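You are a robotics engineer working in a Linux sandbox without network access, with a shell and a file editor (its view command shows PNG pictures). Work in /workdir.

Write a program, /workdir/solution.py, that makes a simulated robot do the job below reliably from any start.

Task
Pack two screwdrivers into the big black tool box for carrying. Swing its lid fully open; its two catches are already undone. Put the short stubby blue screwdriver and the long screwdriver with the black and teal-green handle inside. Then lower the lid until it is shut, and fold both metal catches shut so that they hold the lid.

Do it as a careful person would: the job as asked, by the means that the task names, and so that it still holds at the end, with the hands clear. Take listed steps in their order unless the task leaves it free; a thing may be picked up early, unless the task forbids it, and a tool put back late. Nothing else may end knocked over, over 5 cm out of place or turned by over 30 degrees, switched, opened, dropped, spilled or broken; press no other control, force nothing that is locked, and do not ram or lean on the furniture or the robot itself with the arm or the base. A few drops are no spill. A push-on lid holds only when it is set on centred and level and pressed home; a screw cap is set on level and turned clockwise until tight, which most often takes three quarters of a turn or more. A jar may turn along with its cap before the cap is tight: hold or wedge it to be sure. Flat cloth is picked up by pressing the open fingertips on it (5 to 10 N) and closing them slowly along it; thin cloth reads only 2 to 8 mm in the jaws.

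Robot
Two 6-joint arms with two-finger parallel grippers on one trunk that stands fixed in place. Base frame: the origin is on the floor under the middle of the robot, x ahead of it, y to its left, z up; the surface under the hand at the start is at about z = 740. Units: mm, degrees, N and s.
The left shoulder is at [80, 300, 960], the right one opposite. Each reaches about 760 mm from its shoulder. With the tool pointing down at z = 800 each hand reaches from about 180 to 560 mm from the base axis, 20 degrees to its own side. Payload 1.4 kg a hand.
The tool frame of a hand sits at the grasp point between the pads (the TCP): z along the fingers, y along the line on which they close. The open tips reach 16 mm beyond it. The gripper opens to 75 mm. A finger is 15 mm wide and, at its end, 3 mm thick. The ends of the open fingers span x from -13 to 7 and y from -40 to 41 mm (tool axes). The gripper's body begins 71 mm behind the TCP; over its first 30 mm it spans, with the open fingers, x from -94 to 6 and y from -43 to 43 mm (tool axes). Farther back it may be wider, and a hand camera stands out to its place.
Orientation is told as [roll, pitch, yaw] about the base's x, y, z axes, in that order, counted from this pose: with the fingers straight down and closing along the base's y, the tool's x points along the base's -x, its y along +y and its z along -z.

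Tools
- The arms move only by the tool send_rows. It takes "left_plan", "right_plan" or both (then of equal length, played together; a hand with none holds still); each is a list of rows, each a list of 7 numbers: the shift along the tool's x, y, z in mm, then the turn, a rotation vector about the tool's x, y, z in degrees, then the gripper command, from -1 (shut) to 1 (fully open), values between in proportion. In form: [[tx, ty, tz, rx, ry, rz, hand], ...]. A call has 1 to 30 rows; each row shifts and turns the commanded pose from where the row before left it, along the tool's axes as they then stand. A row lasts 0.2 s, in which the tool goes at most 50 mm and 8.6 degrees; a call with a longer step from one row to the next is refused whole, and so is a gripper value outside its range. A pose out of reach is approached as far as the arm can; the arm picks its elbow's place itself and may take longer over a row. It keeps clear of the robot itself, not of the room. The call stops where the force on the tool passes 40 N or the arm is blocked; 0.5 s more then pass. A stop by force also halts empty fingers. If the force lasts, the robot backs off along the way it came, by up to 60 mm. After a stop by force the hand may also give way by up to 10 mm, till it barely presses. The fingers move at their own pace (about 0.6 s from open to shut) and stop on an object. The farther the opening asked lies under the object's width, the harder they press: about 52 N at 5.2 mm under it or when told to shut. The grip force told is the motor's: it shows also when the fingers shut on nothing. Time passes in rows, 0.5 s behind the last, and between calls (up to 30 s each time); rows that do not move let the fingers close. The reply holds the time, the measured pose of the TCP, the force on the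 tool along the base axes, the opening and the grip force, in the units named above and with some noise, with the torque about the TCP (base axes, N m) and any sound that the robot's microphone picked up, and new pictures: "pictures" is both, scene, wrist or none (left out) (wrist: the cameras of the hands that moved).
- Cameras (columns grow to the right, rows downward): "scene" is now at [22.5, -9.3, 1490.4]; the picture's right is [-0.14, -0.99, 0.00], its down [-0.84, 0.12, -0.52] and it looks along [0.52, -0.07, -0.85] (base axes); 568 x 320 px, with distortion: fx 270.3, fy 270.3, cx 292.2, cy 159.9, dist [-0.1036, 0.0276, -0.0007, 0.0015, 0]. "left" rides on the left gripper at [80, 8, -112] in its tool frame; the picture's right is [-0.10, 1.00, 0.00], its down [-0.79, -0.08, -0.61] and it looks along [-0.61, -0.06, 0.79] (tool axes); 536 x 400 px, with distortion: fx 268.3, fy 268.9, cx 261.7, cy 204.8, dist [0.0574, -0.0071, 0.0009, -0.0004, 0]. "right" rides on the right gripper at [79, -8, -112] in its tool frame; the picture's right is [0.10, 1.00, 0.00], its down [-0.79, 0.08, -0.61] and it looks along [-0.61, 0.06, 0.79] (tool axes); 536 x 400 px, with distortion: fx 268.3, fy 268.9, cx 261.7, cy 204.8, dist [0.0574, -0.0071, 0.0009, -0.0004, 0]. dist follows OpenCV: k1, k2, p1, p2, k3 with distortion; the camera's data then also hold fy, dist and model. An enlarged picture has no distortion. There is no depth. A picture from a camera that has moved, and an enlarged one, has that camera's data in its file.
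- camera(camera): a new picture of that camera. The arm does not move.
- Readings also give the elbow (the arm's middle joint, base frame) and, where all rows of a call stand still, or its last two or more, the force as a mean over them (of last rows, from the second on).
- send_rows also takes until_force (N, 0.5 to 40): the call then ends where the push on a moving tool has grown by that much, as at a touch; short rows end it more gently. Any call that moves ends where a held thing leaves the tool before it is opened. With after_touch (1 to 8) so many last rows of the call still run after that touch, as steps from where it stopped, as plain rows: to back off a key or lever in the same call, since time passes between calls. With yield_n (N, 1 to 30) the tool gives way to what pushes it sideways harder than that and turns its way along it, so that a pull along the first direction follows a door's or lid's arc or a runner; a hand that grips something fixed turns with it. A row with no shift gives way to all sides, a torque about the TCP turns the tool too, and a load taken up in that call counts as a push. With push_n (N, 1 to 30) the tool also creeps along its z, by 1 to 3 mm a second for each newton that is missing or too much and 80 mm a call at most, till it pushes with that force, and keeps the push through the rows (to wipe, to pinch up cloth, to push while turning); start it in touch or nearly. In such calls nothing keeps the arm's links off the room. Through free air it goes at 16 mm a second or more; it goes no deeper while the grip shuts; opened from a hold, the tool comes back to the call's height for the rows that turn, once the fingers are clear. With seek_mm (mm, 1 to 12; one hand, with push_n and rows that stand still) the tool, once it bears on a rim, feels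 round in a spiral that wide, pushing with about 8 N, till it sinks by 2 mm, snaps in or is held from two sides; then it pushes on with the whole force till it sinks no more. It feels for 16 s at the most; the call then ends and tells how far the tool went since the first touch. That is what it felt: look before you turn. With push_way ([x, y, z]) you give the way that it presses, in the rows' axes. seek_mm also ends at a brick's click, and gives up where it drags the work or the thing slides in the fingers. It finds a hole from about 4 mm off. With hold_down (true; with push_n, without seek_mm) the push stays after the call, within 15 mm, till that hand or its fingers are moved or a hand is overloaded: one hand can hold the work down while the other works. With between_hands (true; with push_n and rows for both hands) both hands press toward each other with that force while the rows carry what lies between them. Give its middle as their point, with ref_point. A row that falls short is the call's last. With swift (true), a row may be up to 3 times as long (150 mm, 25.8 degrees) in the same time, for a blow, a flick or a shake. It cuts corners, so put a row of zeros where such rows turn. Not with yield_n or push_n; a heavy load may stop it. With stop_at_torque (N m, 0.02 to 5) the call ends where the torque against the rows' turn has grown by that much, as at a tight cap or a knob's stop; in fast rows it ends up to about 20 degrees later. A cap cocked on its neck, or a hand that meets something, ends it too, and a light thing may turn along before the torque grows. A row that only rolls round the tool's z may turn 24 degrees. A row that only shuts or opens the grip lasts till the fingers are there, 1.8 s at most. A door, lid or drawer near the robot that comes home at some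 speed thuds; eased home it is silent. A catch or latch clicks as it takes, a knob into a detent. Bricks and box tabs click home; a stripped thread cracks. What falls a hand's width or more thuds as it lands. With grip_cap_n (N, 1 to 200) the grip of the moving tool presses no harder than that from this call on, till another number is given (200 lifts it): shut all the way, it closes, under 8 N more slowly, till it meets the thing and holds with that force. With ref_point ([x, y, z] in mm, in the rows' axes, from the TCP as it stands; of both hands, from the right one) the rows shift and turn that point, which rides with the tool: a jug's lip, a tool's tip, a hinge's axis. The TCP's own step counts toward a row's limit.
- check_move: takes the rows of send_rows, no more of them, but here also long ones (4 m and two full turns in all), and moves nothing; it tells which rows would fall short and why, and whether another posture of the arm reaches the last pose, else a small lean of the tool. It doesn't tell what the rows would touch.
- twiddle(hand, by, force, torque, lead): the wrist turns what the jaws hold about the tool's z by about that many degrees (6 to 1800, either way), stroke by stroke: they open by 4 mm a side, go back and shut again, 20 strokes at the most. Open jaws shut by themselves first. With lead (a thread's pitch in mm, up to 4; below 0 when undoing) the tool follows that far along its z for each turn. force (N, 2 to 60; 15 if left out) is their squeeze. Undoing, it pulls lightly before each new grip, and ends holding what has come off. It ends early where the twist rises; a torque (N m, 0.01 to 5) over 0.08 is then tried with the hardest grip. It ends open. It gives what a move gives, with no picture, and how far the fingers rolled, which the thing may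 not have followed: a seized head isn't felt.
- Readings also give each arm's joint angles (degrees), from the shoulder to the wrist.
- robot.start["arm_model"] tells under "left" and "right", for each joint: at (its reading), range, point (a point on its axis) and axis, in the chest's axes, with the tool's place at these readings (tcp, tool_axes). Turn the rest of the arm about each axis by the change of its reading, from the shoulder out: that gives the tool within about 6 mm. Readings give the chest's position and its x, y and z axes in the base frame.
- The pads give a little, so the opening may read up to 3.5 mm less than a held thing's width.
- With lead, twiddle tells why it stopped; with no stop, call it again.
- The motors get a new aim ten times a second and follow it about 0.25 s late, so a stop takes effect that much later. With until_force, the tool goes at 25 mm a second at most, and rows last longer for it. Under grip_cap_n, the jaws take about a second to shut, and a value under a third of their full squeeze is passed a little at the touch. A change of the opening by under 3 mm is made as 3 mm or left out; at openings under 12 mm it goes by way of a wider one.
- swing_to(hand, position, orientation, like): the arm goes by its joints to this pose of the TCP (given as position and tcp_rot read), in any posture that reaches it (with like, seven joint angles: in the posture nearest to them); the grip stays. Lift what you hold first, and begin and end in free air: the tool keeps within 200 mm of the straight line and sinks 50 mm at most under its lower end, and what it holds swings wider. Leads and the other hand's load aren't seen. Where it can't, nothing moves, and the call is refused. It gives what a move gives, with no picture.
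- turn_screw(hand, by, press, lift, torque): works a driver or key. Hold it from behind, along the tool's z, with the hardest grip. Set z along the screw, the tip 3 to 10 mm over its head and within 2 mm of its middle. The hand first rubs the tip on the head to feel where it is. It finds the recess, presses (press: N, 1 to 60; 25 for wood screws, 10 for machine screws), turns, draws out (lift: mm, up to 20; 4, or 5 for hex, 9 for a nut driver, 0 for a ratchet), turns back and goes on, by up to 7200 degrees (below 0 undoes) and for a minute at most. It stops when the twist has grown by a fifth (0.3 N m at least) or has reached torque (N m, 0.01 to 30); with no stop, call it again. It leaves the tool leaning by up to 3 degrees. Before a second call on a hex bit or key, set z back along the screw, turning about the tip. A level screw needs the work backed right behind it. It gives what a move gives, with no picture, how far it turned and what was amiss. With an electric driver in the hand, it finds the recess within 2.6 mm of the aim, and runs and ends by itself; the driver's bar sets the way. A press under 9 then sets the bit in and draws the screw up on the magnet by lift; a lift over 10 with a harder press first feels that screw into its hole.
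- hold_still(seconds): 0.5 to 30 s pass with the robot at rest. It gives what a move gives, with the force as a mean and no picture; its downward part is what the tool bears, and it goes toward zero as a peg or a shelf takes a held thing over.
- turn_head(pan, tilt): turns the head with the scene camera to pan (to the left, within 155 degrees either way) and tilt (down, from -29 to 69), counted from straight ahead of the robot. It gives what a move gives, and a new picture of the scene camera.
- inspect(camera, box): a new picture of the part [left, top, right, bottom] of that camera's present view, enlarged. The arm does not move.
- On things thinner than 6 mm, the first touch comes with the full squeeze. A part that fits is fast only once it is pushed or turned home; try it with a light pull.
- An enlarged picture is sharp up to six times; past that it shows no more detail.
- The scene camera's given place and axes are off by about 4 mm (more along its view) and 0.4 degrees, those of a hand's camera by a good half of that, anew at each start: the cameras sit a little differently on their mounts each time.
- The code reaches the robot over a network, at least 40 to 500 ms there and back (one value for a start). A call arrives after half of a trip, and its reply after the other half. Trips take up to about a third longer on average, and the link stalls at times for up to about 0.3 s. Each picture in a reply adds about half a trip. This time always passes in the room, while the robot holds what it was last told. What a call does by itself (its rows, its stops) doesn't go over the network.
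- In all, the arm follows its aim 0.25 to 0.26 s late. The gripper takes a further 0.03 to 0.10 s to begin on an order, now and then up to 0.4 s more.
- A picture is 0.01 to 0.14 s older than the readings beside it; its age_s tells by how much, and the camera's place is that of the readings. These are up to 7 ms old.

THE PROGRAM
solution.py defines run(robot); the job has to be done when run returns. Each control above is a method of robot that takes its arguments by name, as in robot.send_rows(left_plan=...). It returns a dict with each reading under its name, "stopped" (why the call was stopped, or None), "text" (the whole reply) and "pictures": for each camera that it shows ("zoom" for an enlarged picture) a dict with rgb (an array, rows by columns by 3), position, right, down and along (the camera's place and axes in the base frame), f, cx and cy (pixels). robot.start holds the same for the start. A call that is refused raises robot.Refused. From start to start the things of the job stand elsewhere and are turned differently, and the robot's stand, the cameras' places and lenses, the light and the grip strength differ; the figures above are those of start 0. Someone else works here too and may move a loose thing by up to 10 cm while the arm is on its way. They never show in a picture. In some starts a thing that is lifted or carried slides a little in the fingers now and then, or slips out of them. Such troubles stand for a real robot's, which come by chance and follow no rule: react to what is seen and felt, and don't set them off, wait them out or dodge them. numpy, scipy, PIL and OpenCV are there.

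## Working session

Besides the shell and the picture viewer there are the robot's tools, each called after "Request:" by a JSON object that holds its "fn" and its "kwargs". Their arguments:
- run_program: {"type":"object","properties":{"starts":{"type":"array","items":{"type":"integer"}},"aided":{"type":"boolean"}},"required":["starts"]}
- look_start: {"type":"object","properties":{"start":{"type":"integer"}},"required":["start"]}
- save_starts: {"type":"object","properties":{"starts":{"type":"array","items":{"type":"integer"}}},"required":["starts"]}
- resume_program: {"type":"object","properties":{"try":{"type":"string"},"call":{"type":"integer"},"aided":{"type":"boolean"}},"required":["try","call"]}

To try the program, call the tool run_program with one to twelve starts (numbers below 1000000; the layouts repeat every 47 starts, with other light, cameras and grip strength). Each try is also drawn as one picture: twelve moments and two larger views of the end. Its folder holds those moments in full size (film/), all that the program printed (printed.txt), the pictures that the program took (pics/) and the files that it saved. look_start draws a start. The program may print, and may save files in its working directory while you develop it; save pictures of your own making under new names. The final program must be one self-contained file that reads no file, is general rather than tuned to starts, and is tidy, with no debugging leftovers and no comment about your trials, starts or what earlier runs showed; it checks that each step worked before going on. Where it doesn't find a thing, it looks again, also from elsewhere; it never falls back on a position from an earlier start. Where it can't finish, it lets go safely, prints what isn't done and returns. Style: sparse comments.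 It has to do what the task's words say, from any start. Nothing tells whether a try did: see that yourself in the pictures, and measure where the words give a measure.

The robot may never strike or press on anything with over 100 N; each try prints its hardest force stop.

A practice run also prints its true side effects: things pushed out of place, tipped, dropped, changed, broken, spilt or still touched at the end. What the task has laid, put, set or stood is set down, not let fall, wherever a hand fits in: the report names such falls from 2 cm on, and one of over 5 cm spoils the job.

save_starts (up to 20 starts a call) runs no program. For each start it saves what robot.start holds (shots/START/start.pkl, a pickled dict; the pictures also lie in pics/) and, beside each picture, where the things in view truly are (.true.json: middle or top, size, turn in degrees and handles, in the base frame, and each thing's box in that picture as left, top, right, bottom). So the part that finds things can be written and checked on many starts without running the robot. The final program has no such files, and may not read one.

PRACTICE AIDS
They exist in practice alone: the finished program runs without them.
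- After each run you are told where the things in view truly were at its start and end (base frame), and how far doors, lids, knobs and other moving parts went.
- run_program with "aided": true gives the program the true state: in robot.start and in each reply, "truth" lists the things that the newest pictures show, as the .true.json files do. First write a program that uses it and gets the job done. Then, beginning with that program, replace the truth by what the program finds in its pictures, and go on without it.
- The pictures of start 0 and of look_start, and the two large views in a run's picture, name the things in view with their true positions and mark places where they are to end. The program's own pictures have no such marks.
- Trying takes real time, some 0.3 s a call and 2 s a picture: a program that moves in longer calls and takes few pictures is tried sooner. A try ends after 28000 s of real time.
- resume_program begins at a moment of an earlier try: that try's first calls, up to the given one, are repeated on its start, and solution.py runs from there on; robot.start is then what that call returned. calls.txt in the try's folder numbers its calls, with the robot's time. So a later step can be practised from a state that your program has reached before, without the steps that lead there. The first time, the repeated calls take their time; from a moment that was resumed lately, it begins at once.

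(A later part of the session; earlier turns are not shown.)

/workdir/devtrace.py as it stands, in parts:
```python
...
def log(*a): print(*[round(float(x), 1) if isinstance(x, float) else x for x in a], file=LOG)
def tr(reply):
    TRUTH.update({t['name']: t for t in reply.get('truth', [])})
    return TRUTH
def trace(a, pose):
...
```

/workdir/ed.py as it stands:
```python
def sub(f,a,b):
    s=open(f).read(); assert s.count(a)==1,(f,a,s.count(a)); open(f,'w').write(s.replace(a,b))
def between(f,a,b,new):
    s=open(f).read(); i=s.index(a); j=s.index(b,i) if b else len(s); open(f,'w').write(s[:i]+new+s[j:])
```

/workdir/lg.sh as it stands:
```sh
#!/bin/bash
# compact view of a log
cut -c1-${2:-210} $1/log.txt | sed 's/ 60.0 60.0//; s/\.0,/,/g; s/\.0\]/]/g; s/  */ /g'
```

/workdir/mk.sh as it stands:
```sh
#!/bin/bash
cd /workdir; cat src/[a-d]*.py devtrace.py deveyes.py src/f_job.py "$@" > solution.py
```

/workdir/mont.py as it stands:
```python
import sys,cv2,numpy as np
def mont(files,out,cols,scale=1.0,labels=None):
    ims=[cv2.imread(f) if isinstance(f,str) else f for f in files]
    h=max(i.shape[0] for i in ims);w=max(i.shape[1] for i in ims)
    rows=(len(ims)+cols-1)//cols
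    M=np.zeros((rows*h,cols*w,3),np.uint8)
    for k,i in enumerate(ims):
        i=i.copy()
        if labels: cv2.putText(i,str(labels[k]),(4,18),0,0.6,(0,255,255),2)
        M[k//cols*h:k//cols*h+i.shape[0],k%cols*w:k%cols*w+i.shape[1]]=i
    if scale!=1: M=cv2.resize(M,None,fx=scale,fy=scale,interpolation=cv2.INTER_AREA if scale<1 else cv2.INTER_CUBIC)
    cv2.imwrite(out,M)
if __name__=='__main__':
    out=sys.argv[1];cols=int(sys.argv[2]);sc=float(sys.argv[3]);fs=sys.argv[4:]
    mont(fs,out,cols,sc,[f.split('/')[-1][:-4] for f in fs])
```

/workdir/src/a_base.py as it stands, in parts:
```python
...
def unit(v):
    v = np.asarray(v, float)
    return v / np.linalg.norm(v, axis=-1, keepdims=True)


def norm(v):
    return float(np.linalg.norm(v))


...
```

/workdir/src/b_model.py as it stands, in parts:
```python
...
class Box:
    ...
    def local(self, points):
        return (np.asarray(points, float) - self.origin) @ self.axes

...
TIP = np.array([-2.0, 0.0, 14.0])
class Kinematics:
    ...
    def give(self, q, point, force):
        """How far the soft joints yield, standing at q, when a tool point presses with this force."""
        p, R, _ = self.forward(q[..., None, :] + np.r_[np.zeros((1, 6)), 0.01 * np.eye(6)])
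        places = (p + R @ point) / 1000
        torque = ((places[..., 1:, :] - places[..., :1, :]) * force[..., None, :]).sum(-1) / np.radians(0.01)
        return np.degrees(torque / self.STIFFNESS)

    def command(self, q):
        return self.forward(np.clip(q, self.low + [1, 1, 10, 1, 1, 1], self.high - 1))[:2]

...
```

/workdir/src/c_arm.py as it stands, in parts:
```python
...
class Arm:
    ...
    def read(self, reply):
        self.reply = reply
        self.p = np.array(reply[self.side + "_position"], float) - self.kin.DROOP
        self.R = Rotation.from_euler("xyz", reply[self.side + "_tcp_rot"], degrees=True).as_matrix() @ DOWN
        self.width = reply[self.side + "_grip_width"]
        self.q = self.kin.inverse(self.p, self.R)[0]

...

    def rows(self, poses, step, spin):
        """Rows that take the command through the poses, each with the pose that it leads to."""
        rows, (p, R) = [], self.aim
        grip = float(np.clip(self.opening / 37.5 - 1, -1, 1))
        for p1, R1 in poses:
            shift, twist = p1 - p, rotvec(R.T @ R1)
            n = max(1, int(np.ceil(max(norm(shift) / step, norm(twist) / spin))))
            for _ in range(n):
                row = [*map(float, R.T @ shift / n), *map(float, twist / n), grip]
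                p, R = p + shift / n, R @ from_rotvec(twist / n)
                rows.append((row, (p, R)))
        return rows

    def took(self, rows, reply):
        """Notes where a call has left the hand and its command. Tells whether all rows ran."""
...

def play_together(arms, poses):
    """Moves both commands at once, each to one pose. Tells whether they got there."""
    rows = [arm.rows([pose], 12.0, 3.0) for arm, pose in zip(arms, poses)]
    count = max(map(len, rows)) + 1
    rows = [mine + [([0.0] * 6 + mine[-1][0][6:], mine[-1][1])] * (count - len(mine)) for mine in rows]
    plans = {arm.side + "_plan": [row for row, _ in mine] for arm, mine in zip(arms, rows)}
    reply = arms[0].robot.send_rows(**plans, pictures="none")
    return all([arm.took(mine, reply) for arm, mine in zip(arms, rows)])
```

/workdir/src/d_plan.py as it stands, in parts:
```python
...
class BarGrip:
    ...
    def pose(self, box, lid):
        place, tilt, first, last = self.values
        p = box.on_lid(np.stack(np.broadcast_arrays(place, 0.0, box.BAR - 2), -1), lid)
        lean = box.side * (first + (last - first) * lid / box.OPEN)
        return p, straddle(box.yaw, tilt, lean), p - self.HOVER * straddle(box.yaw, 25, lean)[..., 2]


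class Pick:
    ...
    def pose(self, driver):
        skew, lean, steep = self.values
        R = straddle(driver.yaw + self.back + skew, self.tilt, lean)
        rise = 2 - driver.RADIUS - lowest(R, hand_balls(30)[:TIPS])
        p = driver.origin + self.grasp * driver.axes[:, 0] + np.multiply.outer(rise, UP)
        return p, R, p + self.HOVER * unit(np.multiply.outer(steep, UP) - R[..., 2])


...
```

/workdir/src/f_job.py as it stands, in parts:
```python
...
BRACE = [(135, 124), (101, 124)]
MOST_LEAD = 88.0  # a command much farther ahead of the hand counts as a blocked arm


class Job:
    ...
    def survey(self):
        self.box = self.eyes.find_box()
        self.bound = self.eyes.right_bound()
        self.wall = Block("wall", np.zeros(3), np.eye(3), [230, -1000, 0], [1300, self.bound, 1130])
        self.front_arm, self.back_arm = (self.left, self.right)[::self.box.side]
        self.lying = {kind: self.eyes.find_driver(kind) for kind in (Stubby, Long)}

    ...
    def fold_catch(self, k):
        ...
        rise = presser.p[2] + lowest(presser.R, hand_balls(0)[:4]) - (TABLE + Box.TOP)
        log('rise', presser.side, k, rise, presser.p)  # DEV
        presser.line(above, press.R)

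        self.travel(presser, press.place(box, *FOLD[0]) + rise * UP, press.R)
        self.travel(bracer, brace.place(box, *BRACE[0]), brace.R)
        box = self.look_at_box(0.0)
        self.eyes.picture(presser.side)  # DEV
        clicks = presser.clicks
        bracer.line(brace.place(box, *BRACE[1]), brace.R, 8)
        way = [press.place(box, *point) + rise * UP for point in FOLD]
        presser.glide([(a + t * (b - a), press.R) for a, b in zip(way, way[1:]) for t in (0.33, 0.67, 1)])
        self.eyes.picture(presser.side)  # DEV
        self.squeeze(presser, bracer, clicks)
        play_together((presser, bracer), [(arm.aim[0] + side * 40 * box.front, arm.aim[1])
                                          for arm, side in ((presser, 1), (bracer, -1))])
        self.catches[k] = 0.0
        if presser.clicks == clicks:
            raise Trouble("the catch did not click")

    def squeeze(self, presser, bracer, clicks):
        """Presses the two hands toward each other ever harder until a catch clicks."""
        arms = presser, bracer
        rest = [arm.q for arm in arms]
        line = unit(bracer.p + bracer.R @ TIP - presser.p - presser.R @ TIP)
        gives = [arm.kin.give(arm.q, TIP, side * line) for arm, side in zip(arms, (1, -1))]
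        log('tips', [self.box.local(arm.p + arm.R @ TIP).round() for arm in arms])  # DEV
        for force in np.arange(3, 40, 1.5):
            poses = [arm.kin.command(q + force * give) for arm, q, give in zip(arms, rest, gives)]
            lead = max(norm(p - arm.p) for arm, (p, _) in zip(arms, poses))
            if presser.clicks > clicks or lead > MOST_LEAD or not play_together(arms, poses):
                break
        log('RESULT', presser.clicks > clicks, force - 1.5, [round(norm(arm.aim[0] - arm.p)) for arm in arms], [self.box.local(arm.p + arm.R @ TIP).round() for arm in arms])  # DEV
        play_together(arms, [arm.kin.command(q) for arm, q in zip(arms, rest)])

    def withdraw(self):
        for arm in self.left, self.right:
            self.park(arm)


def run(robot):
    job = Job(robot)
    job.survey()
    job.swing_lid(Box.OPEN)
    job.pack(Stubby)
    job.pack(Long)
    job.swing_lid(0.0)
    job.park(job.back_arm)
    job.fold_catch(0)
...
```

Request:
{"fn": "run_program", "kwargs": {"starts": [4,22], "aided": true}}

```text
start 4: the program crashed; ended at 117 s after 44 calls; force stops 0; side effects: none; picture: runs/016_start4/film.png
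truly, at the start (base frame, mm): tool box lid middle [631.0, 45.0, 896.0], turned to -0.0 degrees (shut 0.0, open 105.0); stubby screwdriver middle [660.0, -140.0, 755.0], turned 90.0 degrees; tool box middle [631.0, 40.0, 801.0], turned 174.0 degrees; screwdriver middle [526.0, -227.0, 756.0], turned 94.0 degrees; tool box left catch middle [753.0, 155.0, 835.0], turned to 60.0 degrees (shut 0.0, open 60.0); tool box right catch middle [534.0, 177.0, 835.0], turned to 60.0 degrees (shut 0.0, open 60.0); dusting brush middle [455.0, 320.0, 748.0], turned -178.0 degrees; washer bag middle [498.0, -310.0, 748.0]; washer middle [490.0, -275.0, 741.0], turned 90.0 degrees; washer middle [501.0, -287.0, 741.0], turned 90.0 degrees; sponge middle [420.0, 420.0, 756.0]; warranty leaflet middle [435.0, -151.0, 740.0], its own corners [[481.0, -213.0, 740.0], [478.0, -88.0, 740.0], [388.0, -90.0, 740.0], [391.0, -215.0, 741.0]], 100% lying open; fan connector middle [552.0, -335.0, 743.0], turned 173.0 degrees; fan lead middle [583.0, -272.0, 742.0]; computer middle [529.0, -536.0, 922.0], turned 85.0 degrees; supply switch middle [371.0, -524.0, 800.0], turned to -10.0 degrees (shut -10.0, open 10.0)
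truly, at the end (base frame, mm): tool box lid middle [617.0, -120.0, 959.0], turned to 105.0 degrees (shut 0.0, open 105.0); stubby screwdriver middle [514.0, 95.0, 759.0], turned 64.0 degrees; tool box middle [632.0, 40.0, 801.0], turned 175.0 degrees; screwdriver middle [514.0, -229.0, 756.0], turned 95.0 degrees; tool box left catch middle [753.0, 156.0, 835.0], turned to 60.0 degrees (shut 0.0, open 60.0); tool box right catch middle [534.0, 176.0, 835.0], turned to 60.0 degrees (shut 0.0, open 60.0); washer middle [490.0, -275.0, 741.0], turned 90.0 degrees; warranty leaflet middle [434.0, -151.0, 740.0], its own corners [[481.0, -213.0, 740.0], [478.0, -88.0, 741.0], [388.0, -90.0, 740.0], [391.0, -215.0, 740.0]], 100% lying open; washer middle [501.0, -287.0, 741.0], turned 90.0 degrees; washer bag middle [498.0, -310.0, 748.0]; fan connector middle [552.0, -335.0, 743.0], turned 173.0 degrees; fan lead middle [583.0, -272.0, 742.0]; dusting brush middle [455.0, 320.0, 748.0], turned -178.0 degrees; sponge middle [420.0, 420.0, 756.0]; case fan rotor middle [642.0, -307.0, 753.0], turned to -0.0 degrees (shut 0.0, open 360.0); case fan middle [642.0, -307.0, 752.0], turned 118.0 degrees
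truly, parts that move: tool box lid turns from 0 (shut) to 105 (open) degrees: -0 at the start, -0 to 105 on the way, 105 at the end; tool box left catch turns from 0 (shut) to 60 (open) degrees: 60 at the start, 60 to 60 on the way, 60 at the end; tool box right catch turns from 0 (shut) to 60 (open) degrees: 60 at the start, 60 to 60 on the way, 60 at the end; supply switch turns from -10 (shut) to 10 (open) degrees: -10 at the start, -10 to -10 on the way, -10 at the end; case fan rotor turns from 0 (shut) to 360 (open) degrees: -0 at the start, -0 to -0 on the way, -0 at the end; speed dial turns from 0 (shut) to 270 (open) degrees: 0 at the start, 0 to 0 on the way, 0 at the end; central radiator screw turns from 720 (shut) to 0 (open) degrees: 720 at the start, 720 to 720 on the way, 720 at the end
Traceback (most recent call last):
  File "solution.py", line 874, in run
    job.pack(Long)
    ~~~~~~~~^^^^^^
  File "solution.py", line 803, in pack
    put = self.plan_put(*self.take(kind, self.plan_transfer))
                         ~~~~~~~~~^^^^^^^^^^^^^^^^^^^^^^^^^^
  File "solution.py", line 775, in take
    arm.line(hover + 10 * UP, R)
    ~~~~~~~~^^^^^^^^^^^^^^^^^^^^
  File "solution.py", line 404, in line
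    self.glide([(self.p + (p - self.p) * t, from_rotvec(twist * t) @ self.R) for t in np.arange(1, n + 1) / n])
    ~~~~~~~~~~^^^^^^^^^^^^^^^^^^^^^^^^^^^^^^^^^^^^^^^^^^^^^^^^^^^^^^^^^^^^^^^^^^^^^^^^^^^^^^^^^^^^^^^^^^^^^^^^^
  File "solution.py", line 399, in glide
    self.follow(self.kin.inverse(*map(np.array, zip(*poses)))[0], 30.0, 6.0, **options)
    ~~~~~~~~~~~^^^^^^^^^^^^^^^^^^^^^^^^^^^^^^^^^^^^^^^^^^^^^^^^^^^^^^^^^^^^^^^^^^^^^^^^
  File "solution.py", line 395, in follow
    raise Trouble(f"the {self.side} arm was stopped on its way")
<run_path>.Trouble: the right arm was stopped on its way

start 22: the program crashed; ended at 324 s after 124 calls; force stops 0; side effects: none; picture: runs/016_start22/film.png
truly, at the start (base frame, mm): tool box lid middle [547.0, 132.0, 896.0], turned to -0.0 degrees (shut 0.0, open 105.0); stubby screwdriver middle [560.0, -90.0, 755.0], turned 90.0 degrees; tool box middle [547.0, 137.0, 801.0], turned 0.0 degrees; screwdriver middle [426.0, -177.0, 756.0], turned 94.0 degrees; tool box left catch middle [436.0, 11.0, 835.0], turned to 60.0 degrees (shut 0.0, open 60.0); tool box right catch middle [656.0, 9.0, 835.0], turned to 60.0 degrees (shut 0.0, open 60.0); washer bag middle [398.0, -260.0, 748.0]; washer middle [390.0, -225.0, 741.0], turned 90.0 degrees; washer middle [401.0, -237.0, 741.0], turned 90.0 degrees; dusting brush middle [355.0, 370.0, 748.0], turned -178.0 degrees; fan connector middle [452.0, -285.0, 743.0], turned 173.0 degrees; fan lead middle [483.0, -222.0, 742.0]; warranty leaflet middle [335.0, -101.0, 740.0], its own corners [[381.0, -163.0, 740.0], [378.0, -38.0, 740.0], [288.0, -40.0, 740.0], [291.0, -165.0, 741.0]], 100% lying open; case fan rotor middle [542.0, -257.0, 753.0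], turned to -0.0 degrees (shut 0.0, open 360.0); case fan middle [542.0, -257.0, 752.0], turned 118.0 degrees; drive dock middle [556.0, 400.0, 773.0], turned 90.0 degrees
truly, at the end (base frame, mm): tool box lid middle [548.0, 132.0, 896.0], turned to -0.0 degrees (shut 0.0, open 105.0); tool box middle [548.0, 137.0, 801.0], turned 0.0 degrees; tool box left catch middle [438.0, 28.0, 854.0], turned to 0.0 degrees (shut 0.0, open 60.0); tool box right catch middle [658.0, 26.0, 853.0], turned to 4.1 degrees (shut 0.0, open 60.0); dock switch middle [604.0, 346.0, 767.0], turned to -10.0 degrees (shut -10.0, open 10.0); block battery middle [725.0, -99.0, 753.0], turned 90.0 degrees; speed dial middle [736.0, -146.0, 777.0], turned to 0.0 degrees (shut 0.0, open 270.0); hard drive middle [762.0, 317.0, 753.0], turned 92.0 degrees; fan tester middle [725.0, -148.0, 758.0], turned 90.0 degrees; drive dock middle [556.0, 400.0, 773.0], turned 90.0 degrees; processor middle [800.0, -35.0, 746.0], turned 98.0 degrees; chip tray middle [800.0, -35.0, 743.0], turned 98.0 degrees; hard drive middle [762.0, 454.0, 753.0], turned 87.0 degrees; case fan rotor middle [542.0, -257.0, 753.0], turned to -0.0 degrees (shut 0.0, open 360.0); case fan middle [542.0, -257.0, 752.0], turned 118.0 degrees; fan lead middle [483.0, -222.0, 742.0]
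truly, parts that move: tool box lid turns from 0 (shut) to 105 (open) degrees: -0 at the start, -0 to 105 on the way, -0 at the end; tool box left catch turns from 0 (shut) to 60 (open) degrees: 60 at the start, -0 to 60 on the way, 0 at the end; tool box right catch turns from 0 (shut) to 60 (open) degrees: 60 at the start, 2.7 to 60 on the way, 4.1 at the end; case fan rotor turns from 0 (shut) to 360 (open) degrees: -0 at the start, -0 to -0 on the way, -0 at the end; central radiator screw turns from 720 (shut) to 0 (open) degrees: 720 at the start, 720 to 720 on the way, 720 at the end; dock switch turns from -10 (shut) to 10 (open) degrees: -10 at the start, -10 to -10 on the way, -10 at the end; speed dial turns from 0 (shut) to 270 (open) degrees: 0 at the start, 0 to 0 on the way, 0 at the end; supply switch turns from -10 (shut) to 10 (open) degrees: -10 at the start, -10 to -10 on the way, -10 at the end
Traceback (most recent call last):
  File "solution.py", line 878, in run
    job.fold_catch(1)
    ~~~~~~~~~~~~~~^^^
  File "solution.py", line 847, in fold_catch
    raise Trouble("the catch did not click")
<run_path>.Trouble: the catch did not click
```

```bash
cd /workdir; ./lg.sh runs/016_start4 260 | tail -9; echo; ./lg.sh runs/016_start22 150 | sed -n '/pokes 0/,$p' | cut -c1-150 | grep -v "^ . t.*w0.0.* XX" | awk 'NR<200' | sed 's/box \[[^]]*\] [-0-9.]* //' 
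```

```text
pick long screwdriver 0.0 28 -36.0 [0.1 0. 0.5]
 r t105.5 p[ 467 -209 979] lag[-1 0 5] F[4 1 2] w54.2 box [632, 40] 175.0 105.0 
 r t108.3 p[ 397 -237 815] lag[2 0 2] F[1 1 2] w54.2 box [632, 40] 175.0 105.0 scre[ 526 -227 756]94/89 
 r t109.3 p[ 400 -236 819] lag[-3 -1 -6] F[ 2 0 -2] w54.2 box [632, 40] 175.0 105.0 scre[ 526 -227 756]94/89 
 r t111.1 p[ 413 -234 774] lag[-3 1 1] F[-4 0 2] w54.2 box [632, 40] 175.0 105.0 scre[ 526 -227 756]94/89 
 r t112.7 p[ 418 -234 756] lag[-5 1 1] F[-2 0 1] w54.2 box [632, 40] 175.0 105.0 scre[ 526 -227 756]94/89 
 r t114.7 p[ 418 -234 756] lag[-5 1 1] F[-2 1 1] w29.5 box [632, 40] 175.0 105.0 scre[ 526 -226 756]95/89 
grasp miss [-2. 0.2 -1.1]
 r t116.6 p[ 405 -236 798] lag[ 3 -1 -36] F[ 0 -1 0] w0.0 box [632, 40] 175.0 105.0 scre[ 514 -229 756]95/89 stopped in row 5 (right hand): the held thing left the tool; the commanded pose is now the measured one stopped in row 5 (right han

pokes 0 13.4 [78.2 73. 68.7] 13.6 [ 85.3 60.9 -110. ]
 r t214.9 p[ 338 -257 950] lag[-1 1 -1] F[-2 0 -1] w0.0 -0.0 
 l t217.2 p[340 321 952] lag[3 1 2] F[3 0 1] w0.0 -0.0 
 r t222.5 p[430 42 943] lag[-1 -3 2] F[-2 -2 0] w0.0 -0.0 
 r t226.0 p[436 48 907] lag[ 5 6 37] F[-1 -1 8] w0.0 -0.0 
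rise right 0 -1.2 [435.6 47.5 907. ]
 r t228.2 p[434 40 944] lag[-2 -3 -7] F[-2 0 -4] w0.0 -0.0 
 r t231.6 p[430 -57 831] lag[3 0 4] F[ 0 -1 2] w0.0 -0.0 
 l t237.4 p[434 289 876] lag[-3 0 1] F[-4 -3 2] w0.0 -0.0 
 l t241.4 p[434 253 875] lag[-1 1 -5] F[ 4 3 -1] w0.0 -0.0 
 r t245.7 p[433 10 874] lag[-3 -4 -8] F[ 0 -1 -4] w0.0 -0.0 4.1 60.0 
tips [array([-110., 115., 130.]), array([-112., -104., 127.])]
 r t247.8 p[431 12 874] lag[ 2 -4 -3] F[ 2 -1 -1] w0.0 -0.0 4.0 60.0 
 l t247.8 p[433 250 878] lag[ 0 5 -1] F[ 1 2 -1] w0.0 -0.0 4.0 60.0 
 r t249.2 p[431 12 874] lag[ 3 -7 -5] F[ 2 -2 -1] w0.0 -0.0 3.9 60.0 
 l t249.2 p[433 250 878] lag[ 1 8 -2] F[0 2 0] w0.0 -0.0 3.9 60.0 
 r t250.8 p[430 13 874] lag[ 5 -9 -6] F[ 0 -4 2] w0.0 -0.0 3.8 60.0 
 l t250.8 p[433 250 878] lag[ 1 11 -4] F[0 5 0] w0.0 -0.0 3.8 60.0 
 r t252.3 p[430 13 874] lag[ 6 -12 -8] F[ 3 -6 0] w0.0 -0.0 3.5 60.0 
 l t252.3 p[432 249 878] lag[ 2 15 -5] F[0 6 0] w0.0 -0.0 3.5 60.0 
 r t253.7 p[429 14 874] lag[ 8 -15 -10] F[ 1 -8 0] w0.0 -0.0 3.5 60.0 
 l t253.7 p[433 249 877] lag[ 3 18 -8] F[2 7 0] w0.0 -0.0 3.5 60.0 
 r t255.1 p[428 14 874] lag[ 9 -17 -12] F[ 1 -7 -2] w0.0 -0.0 3.3 60.0 
 l t255.1 p[432 249 874] lag[ 3 21 -13] F[-1 9 0] w0.0 -0.0 3.3 60.0 
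 r t256.5 p[428 14 873] lag[ 10 -20 -14] F[ -3 -10 0] w0.0 -0.0 3.2 60.0 
 l t256.5 p[432 248 876] lag[ 4 24 -12] F[-3 8 0] w0.0 -0.0 3.2 60.0 
 r t258.0 p[428 15 874] lag[ 12 -23 -15] F[ 1 -10 0] w0.0 -0.0 3.1 60.0 
 l t258.0 p[432 248 878] lag[ 5 27 -12] F[-3 9 0] w0.0 -0.0 3.1 60.0 
 r t259.5 p[428 15 874] lag[ 14 -25 -17] F[ 2 -11 -2] w0.0 -0.0 3.0 60.0 
 l t259.5 p[432 248 878] lag[ 6 31 -14] F[-1 11 0] w0.0 -0.0 3.0 60.0 
 r t260.9 p[428 16 874] lag[ 16 -28 -19] F[ 1 -13 -1] w0.0 -0.0 2.8 60.0 
 l t260.9 p[433 248 878] lag[ 7 34 -16] F[ 1 14 -1] w0.0 -0.0 2.8 60.0 
 r t262.5 p[427 18 875] lag[ 17 -29 -19] F[ 0 -14 0] w0.0 -0.0 -0.0 60.0 heard: click
 l t262.5 p[432 247 876] lag[ 7 36 -19] F[-3 14 -1] w0.0 -0.0 -0.0 60.0 heard: click
RESULT True 18.0 [39, 42] [array([-116., 107., 132.]), array([-114., -98., 129.])]
 r t264.5 p[430 12 873] lag[-3 2 -1] F[-1 1 1] w0.0 -0.0 0.0 60.0 
 l t264.5 p[433 252 875] lag[-1 -1 0] F[ 1 -1 0] w0.0 -0.0 0.0 60.0 
 r t266.5 p[432 -28 868] lag[ 0 2 -5] F[ 2 2 -2] w0.0 -0.0 0.0 60.0 
 l t266.5 p[435 291 878] lag[ 0 -2 4] F[-5 -4 1] w0.0 -0.0 0.0 60.0 
pokes 1 26.2 [58.8 71.2 65. ] 23.1 [ 56.8 66. -110. ]
 r t271.1 p[432 -29 868] lag[ 0 2 -5] F[ 3 1 -2] w0.0 -0.0 0.0 60.0 
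 l t273.2 p[435 291 878] lag[ 1 -2 4] F[-4 -3 1] w0.0 -0.0 0.0 60.0 
 r t279.3 p[650 41 947] lag[ 0 -2 8] F[-2 -1 1] w0.0 -0.0 0.0 60.0 
 r t282.9 p[653 44 910] lag[ 6 2 43] F[3 1 5] w0.0 -0.0 0.0 60.0 
rise right 1 1.7 [653.3 43.7 910.5]
 r t285.2 p[650 40 944] lag[ 0 -2 -10] F[ 1 0 -2] w0.0 -0.0 0.0 60.0 
 r t288.8 p[645 -60 833] lag[ 1 -3 7] F[-5 -1 2] w0.0 -0.0 0.0 60.0 
 r t290.4 p[648 -59 833] lag[-1 -3 6] F[-2 0 2] w0.0 -0.0 0.0 60.0 
 l t294.4 p[650 287 878] lag[-1 2 5] F[-5 -1 1] w0.0 -0.0 0.0 60.0 
 l t298.1 p[649 252 871] lag[-2 1 -8] F[ 8 3 -1] w0.0 -0.0 0.0 60.0 
 r t302.4 p[650 7 874] lag[ 1 -6 -2] F[-5 -3 0] w0.0 -0.0 0.0 4.1 
tips [array([112., 119., 130.]), array([ 109., -106., 125.])]
 r t304.8 p[648 12 874] lag[ 6 -10 -2] F[ 8 0 -2] w0.0 -0.0 0.0 3.9 
 l t304.8 p[647 249 870] lag[ 2 11 -3] F[6 4 0] w0.0 -0.0 0.0 3.9 
 r t306.3 p[647 12 874] lag[ 11 -17 -4] F[-1 -4 0] w0.0 -0.0 0.0 3.8 
 l t306.3 p[647 248 870] lag[ 4 18 -5] F[-1 3 0] w0.0 -0.0 0.0 3.8 
 r t307.9 p[647 13 875] lag[ 15 -24 -6] F[ 5 -4 -1] w0.0 -0.0 0.0 3.6 
 l t307.9 p[648 247 873] lag[ 7 25 -3] F[-4 4 0] w0.0 -0.0 0.0 3.6 
 r t309.4 p[646 14 874] lag[ 19 -30 -8] F[ 1 -5 0] w0.0 -0.0 0.0 3.5 
 l t309.4 p[648 247 874] lag[10 31 -2] F[-7 4 0] w0.0 -0.0 0.0 3.5 
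 r t310.8 p[646 15 874] lag[ 23 -36 -10] F[-2 -7 -1] w0.0 -0.0 0.0 3.3 
 l t310.8 p[648 246 874] lag[12 38 -3] F[2 8 1] w0.0 -0.0 0.0 3.3 
 r t312.3 p[645 16 874] lag[ 28 -42 -12] F[ 2 -9 0] w0.0 -0.0 0.0 3.2 
 l t312.3 p[647 246 871] lag[14 45 -7] F[ 2 11 -1] w0.0 -0.0 0.0 3.2 
 r t313.8 p[643 16 871] lag[ 31 -48 -16] F[ 0 -10 -1] w0.0 -0.0 0.0 3.1 
 l t313.8 p[647 245 871] lag[16 51 -9] F[ 0 11 0] w0.0 -0.0 0.0 3.1 
 r t315.5 p[643 17 871] lag[ 36 -54 -18] F[ 3 -11 0] w0.0 -0.0 0.0 2.9 
 l t315.5 p[647 244 873] lag[19 57 -8] F[-2 11 -1] w0.0 -0.0 0.0 2.9 
 r t316.9 p[642 18 870] lag[ 41 -60 -20] F[ 4 -12 0] w0.0 -0.0 0.0 2.9 
 l t316.9 p[648 244 873] lag[22 63 -9] F[-5 12 0] w0.0 -0.0 0.0 2.9 
 r t318.3 p[641 19 869] lag[ 45 -66 -22] F[ 1 -13 -2] w0.0 -0.0 0.0 2.7 
 l t318.3 p[648 243 875] lag[25 70 -8] F[-1 13 -1] w0.0 -0.0 0.0 2.7 
RESULT False 16.5 [83, 75] [array([102., 107., 125.]), array([107., -97., 129.])]
 r t321.3 p[648 8 869] lag[-2 1 -5] F[-8 -2 0] w0.0 -0.0 0.0 4.1 
 l t321.3 p[648 251 872] lag[-1 -1 0] F[2 1 0] w0.0 -0.0 0.0 4.1 
 r t323.3 p[650 -32 864] lag[ 0 1 -10] F[ 7 2 -2] w0.0 -0.0 0.0 4.1 
 l t323.3 p[648 290 875] lag[-1 -1 4] F[-7 -3 1] w0.0 -0.0 0.0 4.1 
```

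```bash
cd /workdir; tail -16 runs/016_start22/calls.txt | cut -c1-150; cat > x.py <<'E'
def run(robot):
    L, R = Arm(robot, 'left'), Arm(robot, 'right'); tr(robot.start)
    def show(r):
        for a in (L, R):
            a.read(r); trace(a, (a.home[0], None))
    mid = R.R.T @ (L.p - R.p) / 2
    z = [[0, 0, 0, 0, 0, 0, -1]] * 20
    for n in (15, 22, 30):
        try:
            show(robot.send_rows(left_plan=z, right_plan=z, push_n=n, between_hands=True, ref_point=[float(v) for v in mid], pictures='none'))
        except robot.Refused as e:
            log(e)
E
./mk.sh x.py
```

```text
109 295.7 s camera
110 298.1 s send_rows
111 302.4 s send_rows
112 302.9 s camera
113 304.8 s send_rows
114 306.3 s send_rows
115 307.9 s send_rows
116 309.4 s send_rows
117 310.8 s send_rows
118 312.3 s send_rows
119 313.8 s send_rows
120 315.5 s send_rows
121 316.9 s send_rows
122 318.3 s send_rows
123 321.3 s send_rows
124 323.3 s send_rows
```

Request:
{"fn": "resume_program", "kwargs": {"try": "runs/016_start22", "call": 121, "aided": true}}

```text
start 22: the program ran to its end; ended at 331 s after 3 calls; force stops 0; side effects: tool box is still touched; tool box lid is still touched; picture: runs/017_start22/film.png
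truly, at the start (base frame, mm): tool box lid middle [547.0, 132.0, 896.0], turned to -0.0 degrees (shut 0.0, open 105.0); stubby screwdriver middle [560.0, -90.0, 755.0], turned 90.0 degrees; tool box middle [547.0, 137.0, 801.0], turned 0.0 degrees; screwdriver middle [426.0, -177.0, 756.0], turned 94.0 degrees; tool box left catch middle [436.0, 11.0, 835.0], turned to 60.0 degrees (shut 0.0, open 60.0); tool box right catch middle [656.0, 9.0, 835.0], turned to 60.0 degrees (shut 0.0, open 60.0); washer bag middle [398.0, -260.0, 748.0]; washer middle [390.0, -225.0, 741.0], turned 90.0 degrees; washer middle [401.0, -237.0, 741.0], turned 90.0 degrees; dusting brush middle [355.0, 370.0, 748.0], turned -178.0 degrees; fan connector middle [452.0, -285.0, 743.0], turned 173.0 degrees; fan lead middle [483.0, -222.0, 742.0]; warranty leaflet middle [335.0, -101.0, 740.0], its own corners [[381.0, -163.0, 740.0], [378.0, -38.0, 740.0], [288.0, -40.0, 740.0], [291.0, -165.0, 741.0]], 100% lying open; case fan rotor middle [542.0, -257.0, 753.0], turned to -0.0 degrees (shut 0.0, open 360.0); case fan middle [542.0, -257.0, 752.0], turned 118.0 degrees; drive dock middle [556.0, 400.0, 773.0], turned 90.0 degrees
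truly, at the end (base frame, mm): tool box lid middle [545.0, 125.0, 896.0], turned to -0.0 degrees (shut 0.0, open 105.0); tool box middle [545.0, 130.0, 801.0], turned -2.0 degrees; tool box left catch middle [431.0, 24.0, 854.0], turned to 0.0 degrees (shut 0.0, open 60.0); tool box right catch middle [651.0, 17.0, 854.0], turned to 0.0 degrees (shut 0.0, open 60.0); block battery middle [725.0, -99.0, 753.0], turned 90.0 degrees; processor middle [800.0, -35.0, 746.0], turned 98.0 degrees; chip tray middle [800.0, -35.0, 743.0], turned 98.0 degrees; hard drive middle [762.0, 317.0, 753.0], turned 92.0 degrees; speed dial middle [736.0, -146.0, 777.0], turned to 0.0 degrees (shut 0.0, open 270.0); fan tester middle [725.0, -148.0, 758.0], turned 90.0 degrees; drive dock middle [556.0, 400.0, 773.0], turned 90.0 degrees; hard drive middle [762.0, 454.0, 753.0], turned 87.0 degrees; spare mainboard middle [990.0, 140.0, 803.0], turned 90.0 degrees; case fan rotor middle [542.0, -257.0, 753.0], turned to -0.0 degrees (shut 0.0, open 360.0); case fan middle [542.0, -257.0, 752.0], turned 118.0 degrees; fan lead middle [483.0, -222.0, 742.0]
truly, parts that move: tool box lid turns from 0 (shut) to 105 (open) degrees: -0 at the start, -0 to 105 on the way, -0 at the end; tool box left catch turns from 0 (shut) to 60 (open) degrees: 60 at the start, -0 to 60 on the way, 0 at the end; tool box right catch turns from 0 (shut) to 60 (open) degrees: 60 at the start, -0 to 60 on the way, 0 at the end; case fan rotor turns from 0 (shut) to 360 (open) degrees: -0 at the start, -0 to -0 on the way, -0 at the end; speed dial turns from 0 (shut) to 270 (open) degrees: 0 at the start, 0 to 0 on the way, 0 at the end; tester switch turns from -10 (shut) to 10 (open) degrees: -10 at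 the start, -10 to -10 on the way, -10 at the end
```

```bash
cd /workdir; cat runs/017_start22/log.txt
```

```text
  l t321.9 p[650 242 867] lag[ 2 -2 -6] F[ 5 18 -2] w0.0 box [548.0, 137.0] 0.0 -0.0 0.0 -0.0  heard: click
  r t321.9 p[657  21 873] lag[15  3  3] F[ -8 -18   1] w0.0 box [548.0, 137.0] 0.0 -0.0 0.0 -0.0  heard: click
  l t327.4 p[668 236 862] lag[ 20  -8 -11] F[-3  1  1] w0.0 box [545.0, 130.0] -2.0 -0.0 0.0 0.0 stopped in row 20 (right hand): the arm was blocked (hand on something outside); the commanded pose is now the measured one stopped in row 20 (right hand): the arm was blocked (hand on something outside); the commanded pose is now the measured one
  r t327.4 p[677  17 837] lag[ 35  -1 -33] F[-6 -3  1] w0.0 box [545.0, 130.0] -2.0 -0.0 0.0 0.0 stopped in row 20 (right hand): the arm was blocked (hand on something outside); the commanded pose is now the measured one stopped in row 20 (right hand): the arm was blocked (hand on something outside); the commanded pose is now the measured one
  l t330.3 p[685 232 857] lag[ 37 -12 -16] F[ 4 10  0] w0.0 box [545.0, 130.0] -2.0 -0.0 0.0 0.0  right hand out of reach, approached as far as the arm can: row 9 (row 9: the arm is stretched; short by 0.0 mm and 0.0 degrees)
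  r t330.3 p[697  24 831] lag[ 55   5 -39] F[ 1 -8  0] w0.0 box [545.0, 130.0] -2.0 -0.0 0.0 0.0  right hand out of reach, approached as far as the arm can: row 9 (row 9: the arm is stretched; short by 0.0 mm and 0.0 degrees)
```

```bash
cd /workdir; ls runs/016_start22/pics | grep png | tr '\n' ' '; cd runs/016_start22/pics; python /workdir/mont.py /workdir/v/m.png 2 1 $(ls *right.png | tail -4)
```

```text
000_left.png 000_right.png 000_scene.png 001_scene.png 002_zoom.png 003_zoom.png 009_zoom.png 010_left.png 024_zoom.png 025_zoom.png 030_right.png 039_zoom.png 047_zoom.png 053_right.png 064_zoom.png 072_zoom.png 078_zoom.png 079_left.png 093_zoom.png 095_zoom.png 106_zoom.png 107_right.png 110_right.png 126_zoom.png 137_zoom.png 138_right.png 141_right.png 
```

View /workdir/v/m.png

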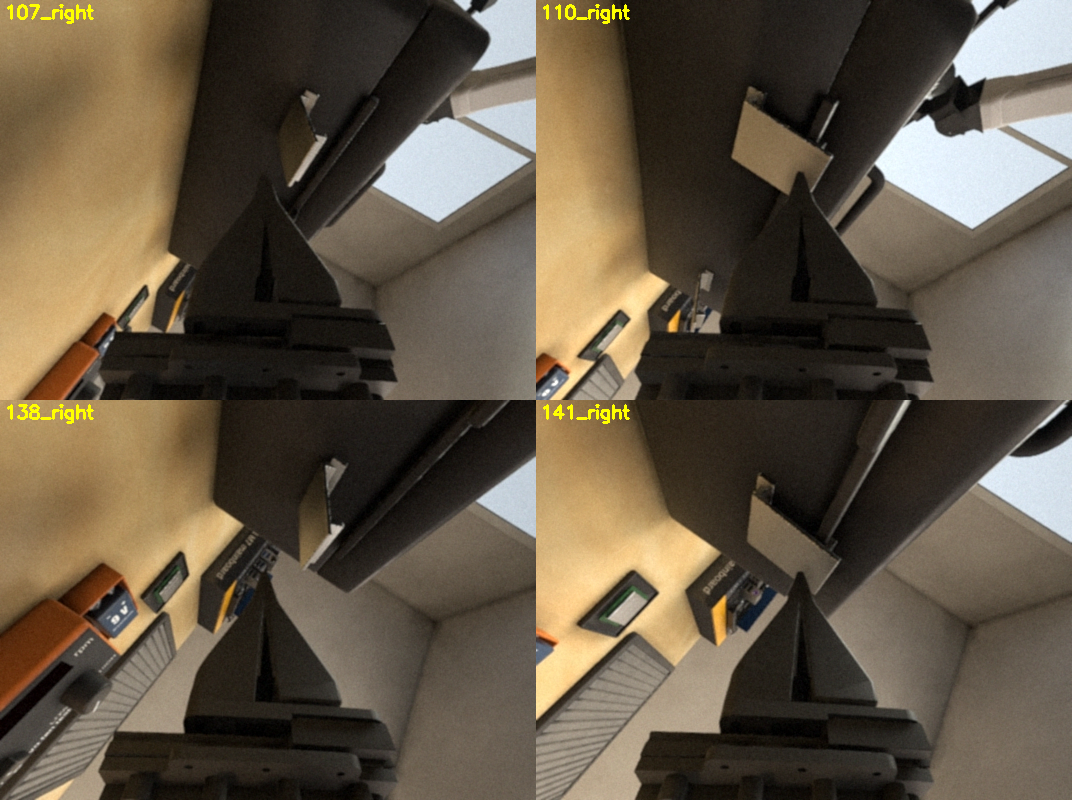

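```bash
cd /workdir; cat > x.py <<'E'
def together(arms, ways, step, **o):
    rows = [arm.rows(way, step, 8.0 * step / 45) for arm, way in zip(arms, ways)]
    count = max(map(len, rows)) + 1
    rows = [mine + [([0.0] * 6 + mine[-1][0][6:], mine[-1][1])] * (count - len(mine)) for mine in rows]
    plans = {arm.side + "_plan": [row for row, _ in mine] for arm, mine in zip(arms, rows)}
    reply = arms[0].robot.send_rows(**plans, pictures="none", **o)
    return all([arm.took(mine, reply) for arm, mine in zip(arms, rows)])
def run(robot):
    L, R = Arm(robot, 'left'), Arm(robot, 'right'); tr(robot.start)
    L.opening = R.opening = 0
    arms = R, L
    rest = [a.q for a in arms]; P = [(a.p, a.R) for a in arms]
    line = unit(L.p + L.R @ TIP - R.p - R.R @ TIP)
    gives = [a.kin.give(a.q, TIP, s * line) for a, s in zip(arms, (1, -1))]
    for step in (20, 30, 40, 49):
        log('step', step)
        together(arms, [[(p - s * 25 * line, Rr)] for (p, Rr), s in zip(P, (1, -1))], 15)
        together(arms, [[a.kin.command(q + 7 * g)] for a, q, g in zip(arms, rest, gives)], step)
        if R.clicks: break
E
./mk.sh x.py
```

```text
(no output)
```

Request:
{"fn": "resume_program", "kwargs": {"try": "runs/016_start22", "call": 112, "aided": true}}

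```text
start 22: the program ran to its end; ended at 315 s after 6 calls; force stops 0; side effects: tool box lid is still touched; tool box right is still touched; picture: runs/018_start22/film.png
truly, at the start (base frame, mm): tool box lid middle [547.0, 132.0, 896.0], turned to -0.0 degrees (shut 0.0, open 105.0); stubby screwdriver middle [560.0, -90.0, 755.0], turned 90.0 degrees; tool box middle [547.0, 137.0, 801.0], turned 0.0 degrees; screwdriver middle [426.0, -177.0, 756.0], turned 94.0 degrees; tool box left catch middle [436.0, 11.0, 835.0], turned to 60.0 degrees (shut 0.0, open 60.0); tool box right catch middle [656.0, 9.0, 835.0], turned to 60.0 degrees (shut 0.0, open 60.0); washer bag middle [398.0, -260.0, 748.0]; washer middle [390.0, -225.0, 741.0], turned 90.0 degrees; washer middle [401.0, -237.0, 741.0], turned 90.0 degrees; dusting brush middle [355.0, 370.0, 748.0], turned -178.0 degrees; fan connector middle [452.0, -285.0, 743.0], turned 173.0 degrees; fan lead middle [483.0, -222.0, 742.0]; warranty leaflet middle [335.0, -101.0, 740.0], its own corners [[381.0, -163.0, 740.0], [378.0, -38.0, 740.0], [288.0, -40.0, 740.0], [291.0, -165.0, 741.0]], 100% lying open; case fan rotor middle [542.0, -257.0, 753.0], turned to -0.0 degrees (shut 0.0, open 360.0); case fan middle [542.0, -257.0, 752.0], turned 118.0 degrees; drive dock middle [556.0, 400.0, 773.0], turned 90.0 degrees
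truly, at the end (base frame, mm): tool box lid middle [548.0, 132.0, 896.0], turned to -0.0 degrees (shut 0.0, open 105.0); tool box middle [548.0, 137.0, 801.0], turned 0.0 degrees; tool box left catch middle [438.0, 28.0, 854.0], turned to 0.0 degrees (shut 0.0, open 60.0); tool box right catch middle [658.0, 28.0, 854.0], turned to -0.0 degrees (shut 0.0, open 60.0); block battery middle [725.0, -99.0, 753.0], turned 90.0 degrees; hard drive middle [762.0, 317.0, 753.0], turned 92.0 degrees; speed dial middle [736.0, -146.0, 777.0], turned to 0.0 degrees (shut 0.0, open 270.0); processor middle [800.0, -35.0, 746.0], turned 98.0 degrees; drive dock middle [556.0, 400.0, 773.0], turned 90.0 degrees; chip tray middle [800.0, -35.0, 743.0], turned 98.0 degrees; fan tester middle [725.0, -148.0, 758.0], turned 90.0 degrees; hard drive middle [762.0, 454.0, 753.0], turned 87.0 degrees; case fan rotor middle [542.0, -257.0, 753.0], turned to -0.0 degrees (shut 0.0, open 360.0); case fan middle [542.0, -257.0, 752.0], turned 118.0 degrees; fan lead middle [483.0, -222.0, 742.0]; dusting brush middle [355.0, 370.0, 748.0], turned -178.0 degrees
truly, parts that move: tool box lid turns from 0 (shut) to 105 (open) degrees: -0 at the start, -0 to 105 on the way, -0 at the end; tool box left catch turns from 0 (shut) to 60 (open) degrees: 60 at the start, -0 to 60 on the way, 0 at the end; tool box right catch turns from 0 (shut) to 60 (open) degrees: 60 at the start, -0 to 60 on the way, -0 at the end; case fan rotor turns from 0 (shut) to 360 (open) degrees: -0 at the start, -0 to -0 on the way, -0 at the end; speed dial turns from 0 (shut) to 270 (open) degrees: 0 at the start, 0 to 0 on the way, 0 at the end; tester switch turns from -10 (shut) to 10 (open) degrees: -10 at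 the start, -10 to -10 on the way, -10 at the end
```

```bash
cd /workdir; cat runs/018_start22/log.txt
```

```text
step 20
  r t304.7 p[648 -12 864] lag[ -2   7 -10] F[ 8  2 -3] w0.0 box [548.0, 137.0] 0.0 -0.0 0.0 4.1 
  l t304.7 p[649 274 882] lag[ 0 -2 11] F[-5 -2  2] w0.0 box [548.0, 137.0] 0.0 -0.0 0.0 4.1 
  r t306.7 p[644  15 874] lag[ 15 -26  -8] F[-3 -7  0] w0.0 box [548.0, 137.0] 0.0 -0.0 0.0 3.4 
  l t306.7 p[647 247 876] lag[ 8 30 -1] F[ 1  6 -1] w0.0 box [548.0, 137.0] 0.0 -0.0 0.0 3.4 
step 30
  r t308.9 p[649 -12 868] lag[-2  6 -7] F[ 6  3 -2] w0.0 box [548.0, 137.0] 0.0 -0.0 0.0 4.1 
  l t308.9 p[650 275 883] lag[ 1 -1 12] F[-5 -2  1] w0.0 box [548.0, 137.0] 0.0 -0.0 0.0 4.1 
  r t310.8 p[641  14 873] lag[ 12 -27  -9] F[-5 -8  0] w0.0 box [548.0, 137.0] 0.0 -0.0 0.0 3.5 
  l t310.8 p[646 247 874] lag[ 7 30 -2] F[ 5  7 -3] w0.0 box [548.0, 137.0] 0.0 -0.0 0.0 3.5 
step 40
  r t313.1 p[647 -11 868] lag[-3  7 -7] F[ 2  0 -1] w0.0 box [548.0, 137.0] 0.0 -0.0 0.0 4.1 
  l t313.1 p[652 276 886] lag[ 3 -1 15] F[-6 -2  1] w0.0 box [548.0, 137.0] 0.0 -0.0 0.0 4.1 
  r t314.8 p[643  16 882] lag[ 15 -25   1] F[-6 -8  1] w0.0 box [548.0, 137.0] 0.0 -0.0 0.0 -0.0  heard: click
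  l t314.8 p[646 247 872] lag[ 7 29 -5] F[ 8  8 -2] w0.0 box [548.0, 137.0] 0.0 -0.0 0.0 -0.0  heard: click
```

```bash
cd /workdir; python - <<'E'
from ed import *
between('src/c_arm.py','def play_together',None,'''def play_together(arms, poses, step=12.0):
    """Moves both commands at once, each to one pose. Tells whether they got there."""
    count = max(len(arm.rows([pose], step, min(step / 3, 8.5))) for arm, pose in zip(arms, poses))
    rows = [arm.rows([pose, pose], step, 8.5, count)[:count + 1] for arm, pose in zip(arms, poses)]
    plans = {arm.side + "_plan": [row for row, _ in mine] for arm, mine in zip(arms, rows)}
    reply = arms[0].robot.send_rows(**plans, pictures="none")
    return all([arm.took(mine, reply) for arm, mine in zip(arms, rows)])
''')
sub('src/c_arm.py','def rows(self, poses, step, spin):','def rows(self, poses, step, spin, fewest=1):')
sub('src/c_arm.py','n = max(1, int(np.ceil','n = max(fewest, int(np.ceil')
between('src/f_job.py','    def squeeze(','    def withdraw','''    def squeeze(self, presser, bracer, clicks):
        """Presses the two hands toward each other, first steadily, then briskly, until a catch clicks."""
        arms = presser, bracer
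        rest = [arm.q for arm in arms]
        line = unit(bracer.p + bracer.R @ TIP - presser.p - presser.R @ TIP)
        ways = line, -line
        gives = [arm.kin.give(arm.q, TIP, way) for arm, way in zip(arms, ways)]
        log('tips', [self.box.local(arm.p + arm.R @ TIP).round() for arm in arms])  # DEV

        def pressing(force, back=0.0):
            poses = [arm.kin.command(q + force * give) for arm, q, give in zip(arms, rest, gives)]
            return [(p - back * way, R) for (p, R), way in zip(poses, ways)]

        softness = max(norm(p - arm.p) for arm, (p, _) in zip(arms, pressing(10))) / 10
        for lead, run_up, step in PRESSES:
            if self.clicks() > clicks:
                break
            if run_up:
                play_together(arms, pressing(0, run_up))
            if not play_together(arms, pressing(min(lead / softness, 26)), step):
                break
            log('press', lead, run_up, step, lead / softness, self.clicks() > clicks, [self.box.local(arm.p + arm.R @ TIP).round() for arm in arms])  # DEV
        play_together(arms, pressing(0, 40))

    def clicks(self):
        return self.left.clicks + self.right.clicks

''')
sub('src/f_job.py','''        play_together((presser, bracer), [(arm.aim[0] + side * 40 * box.front, arm.aim[1])
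                                          for arm, side in ((presser, 1), (bracer, -1))])
''','')
sub('src/f_job.py','clicks = presser.clicks','clicks = self.clicks()')
sub('src/f_job.py','if presser.clicks == clicks','if self.clicks() == clicks')
sub('src/f_job.py','''MOST_LEAD = 88.0  # a command much farther ahead of the hand counts as a blocked arm
''','''# How far the command leads the hand, the run-up, and the length of a row
PRESSES = [(25, 0, 12), (42, 0, 12), (58, 0, 12), (74, 0, 12), (45, 25, 26), (45, 25, 38), (58, 35, 49)]
''')
E
cat > x.py <<'E'
def run(robot):
    job = Job(robot); job.survey()
    for k in (0, 1):
        try: job.fold_catch(k)
        except Trouble as e: log('TROUBLE', e)
    job.withdraw()
E
./mk.sh x.py
```

```text
(no output)
```

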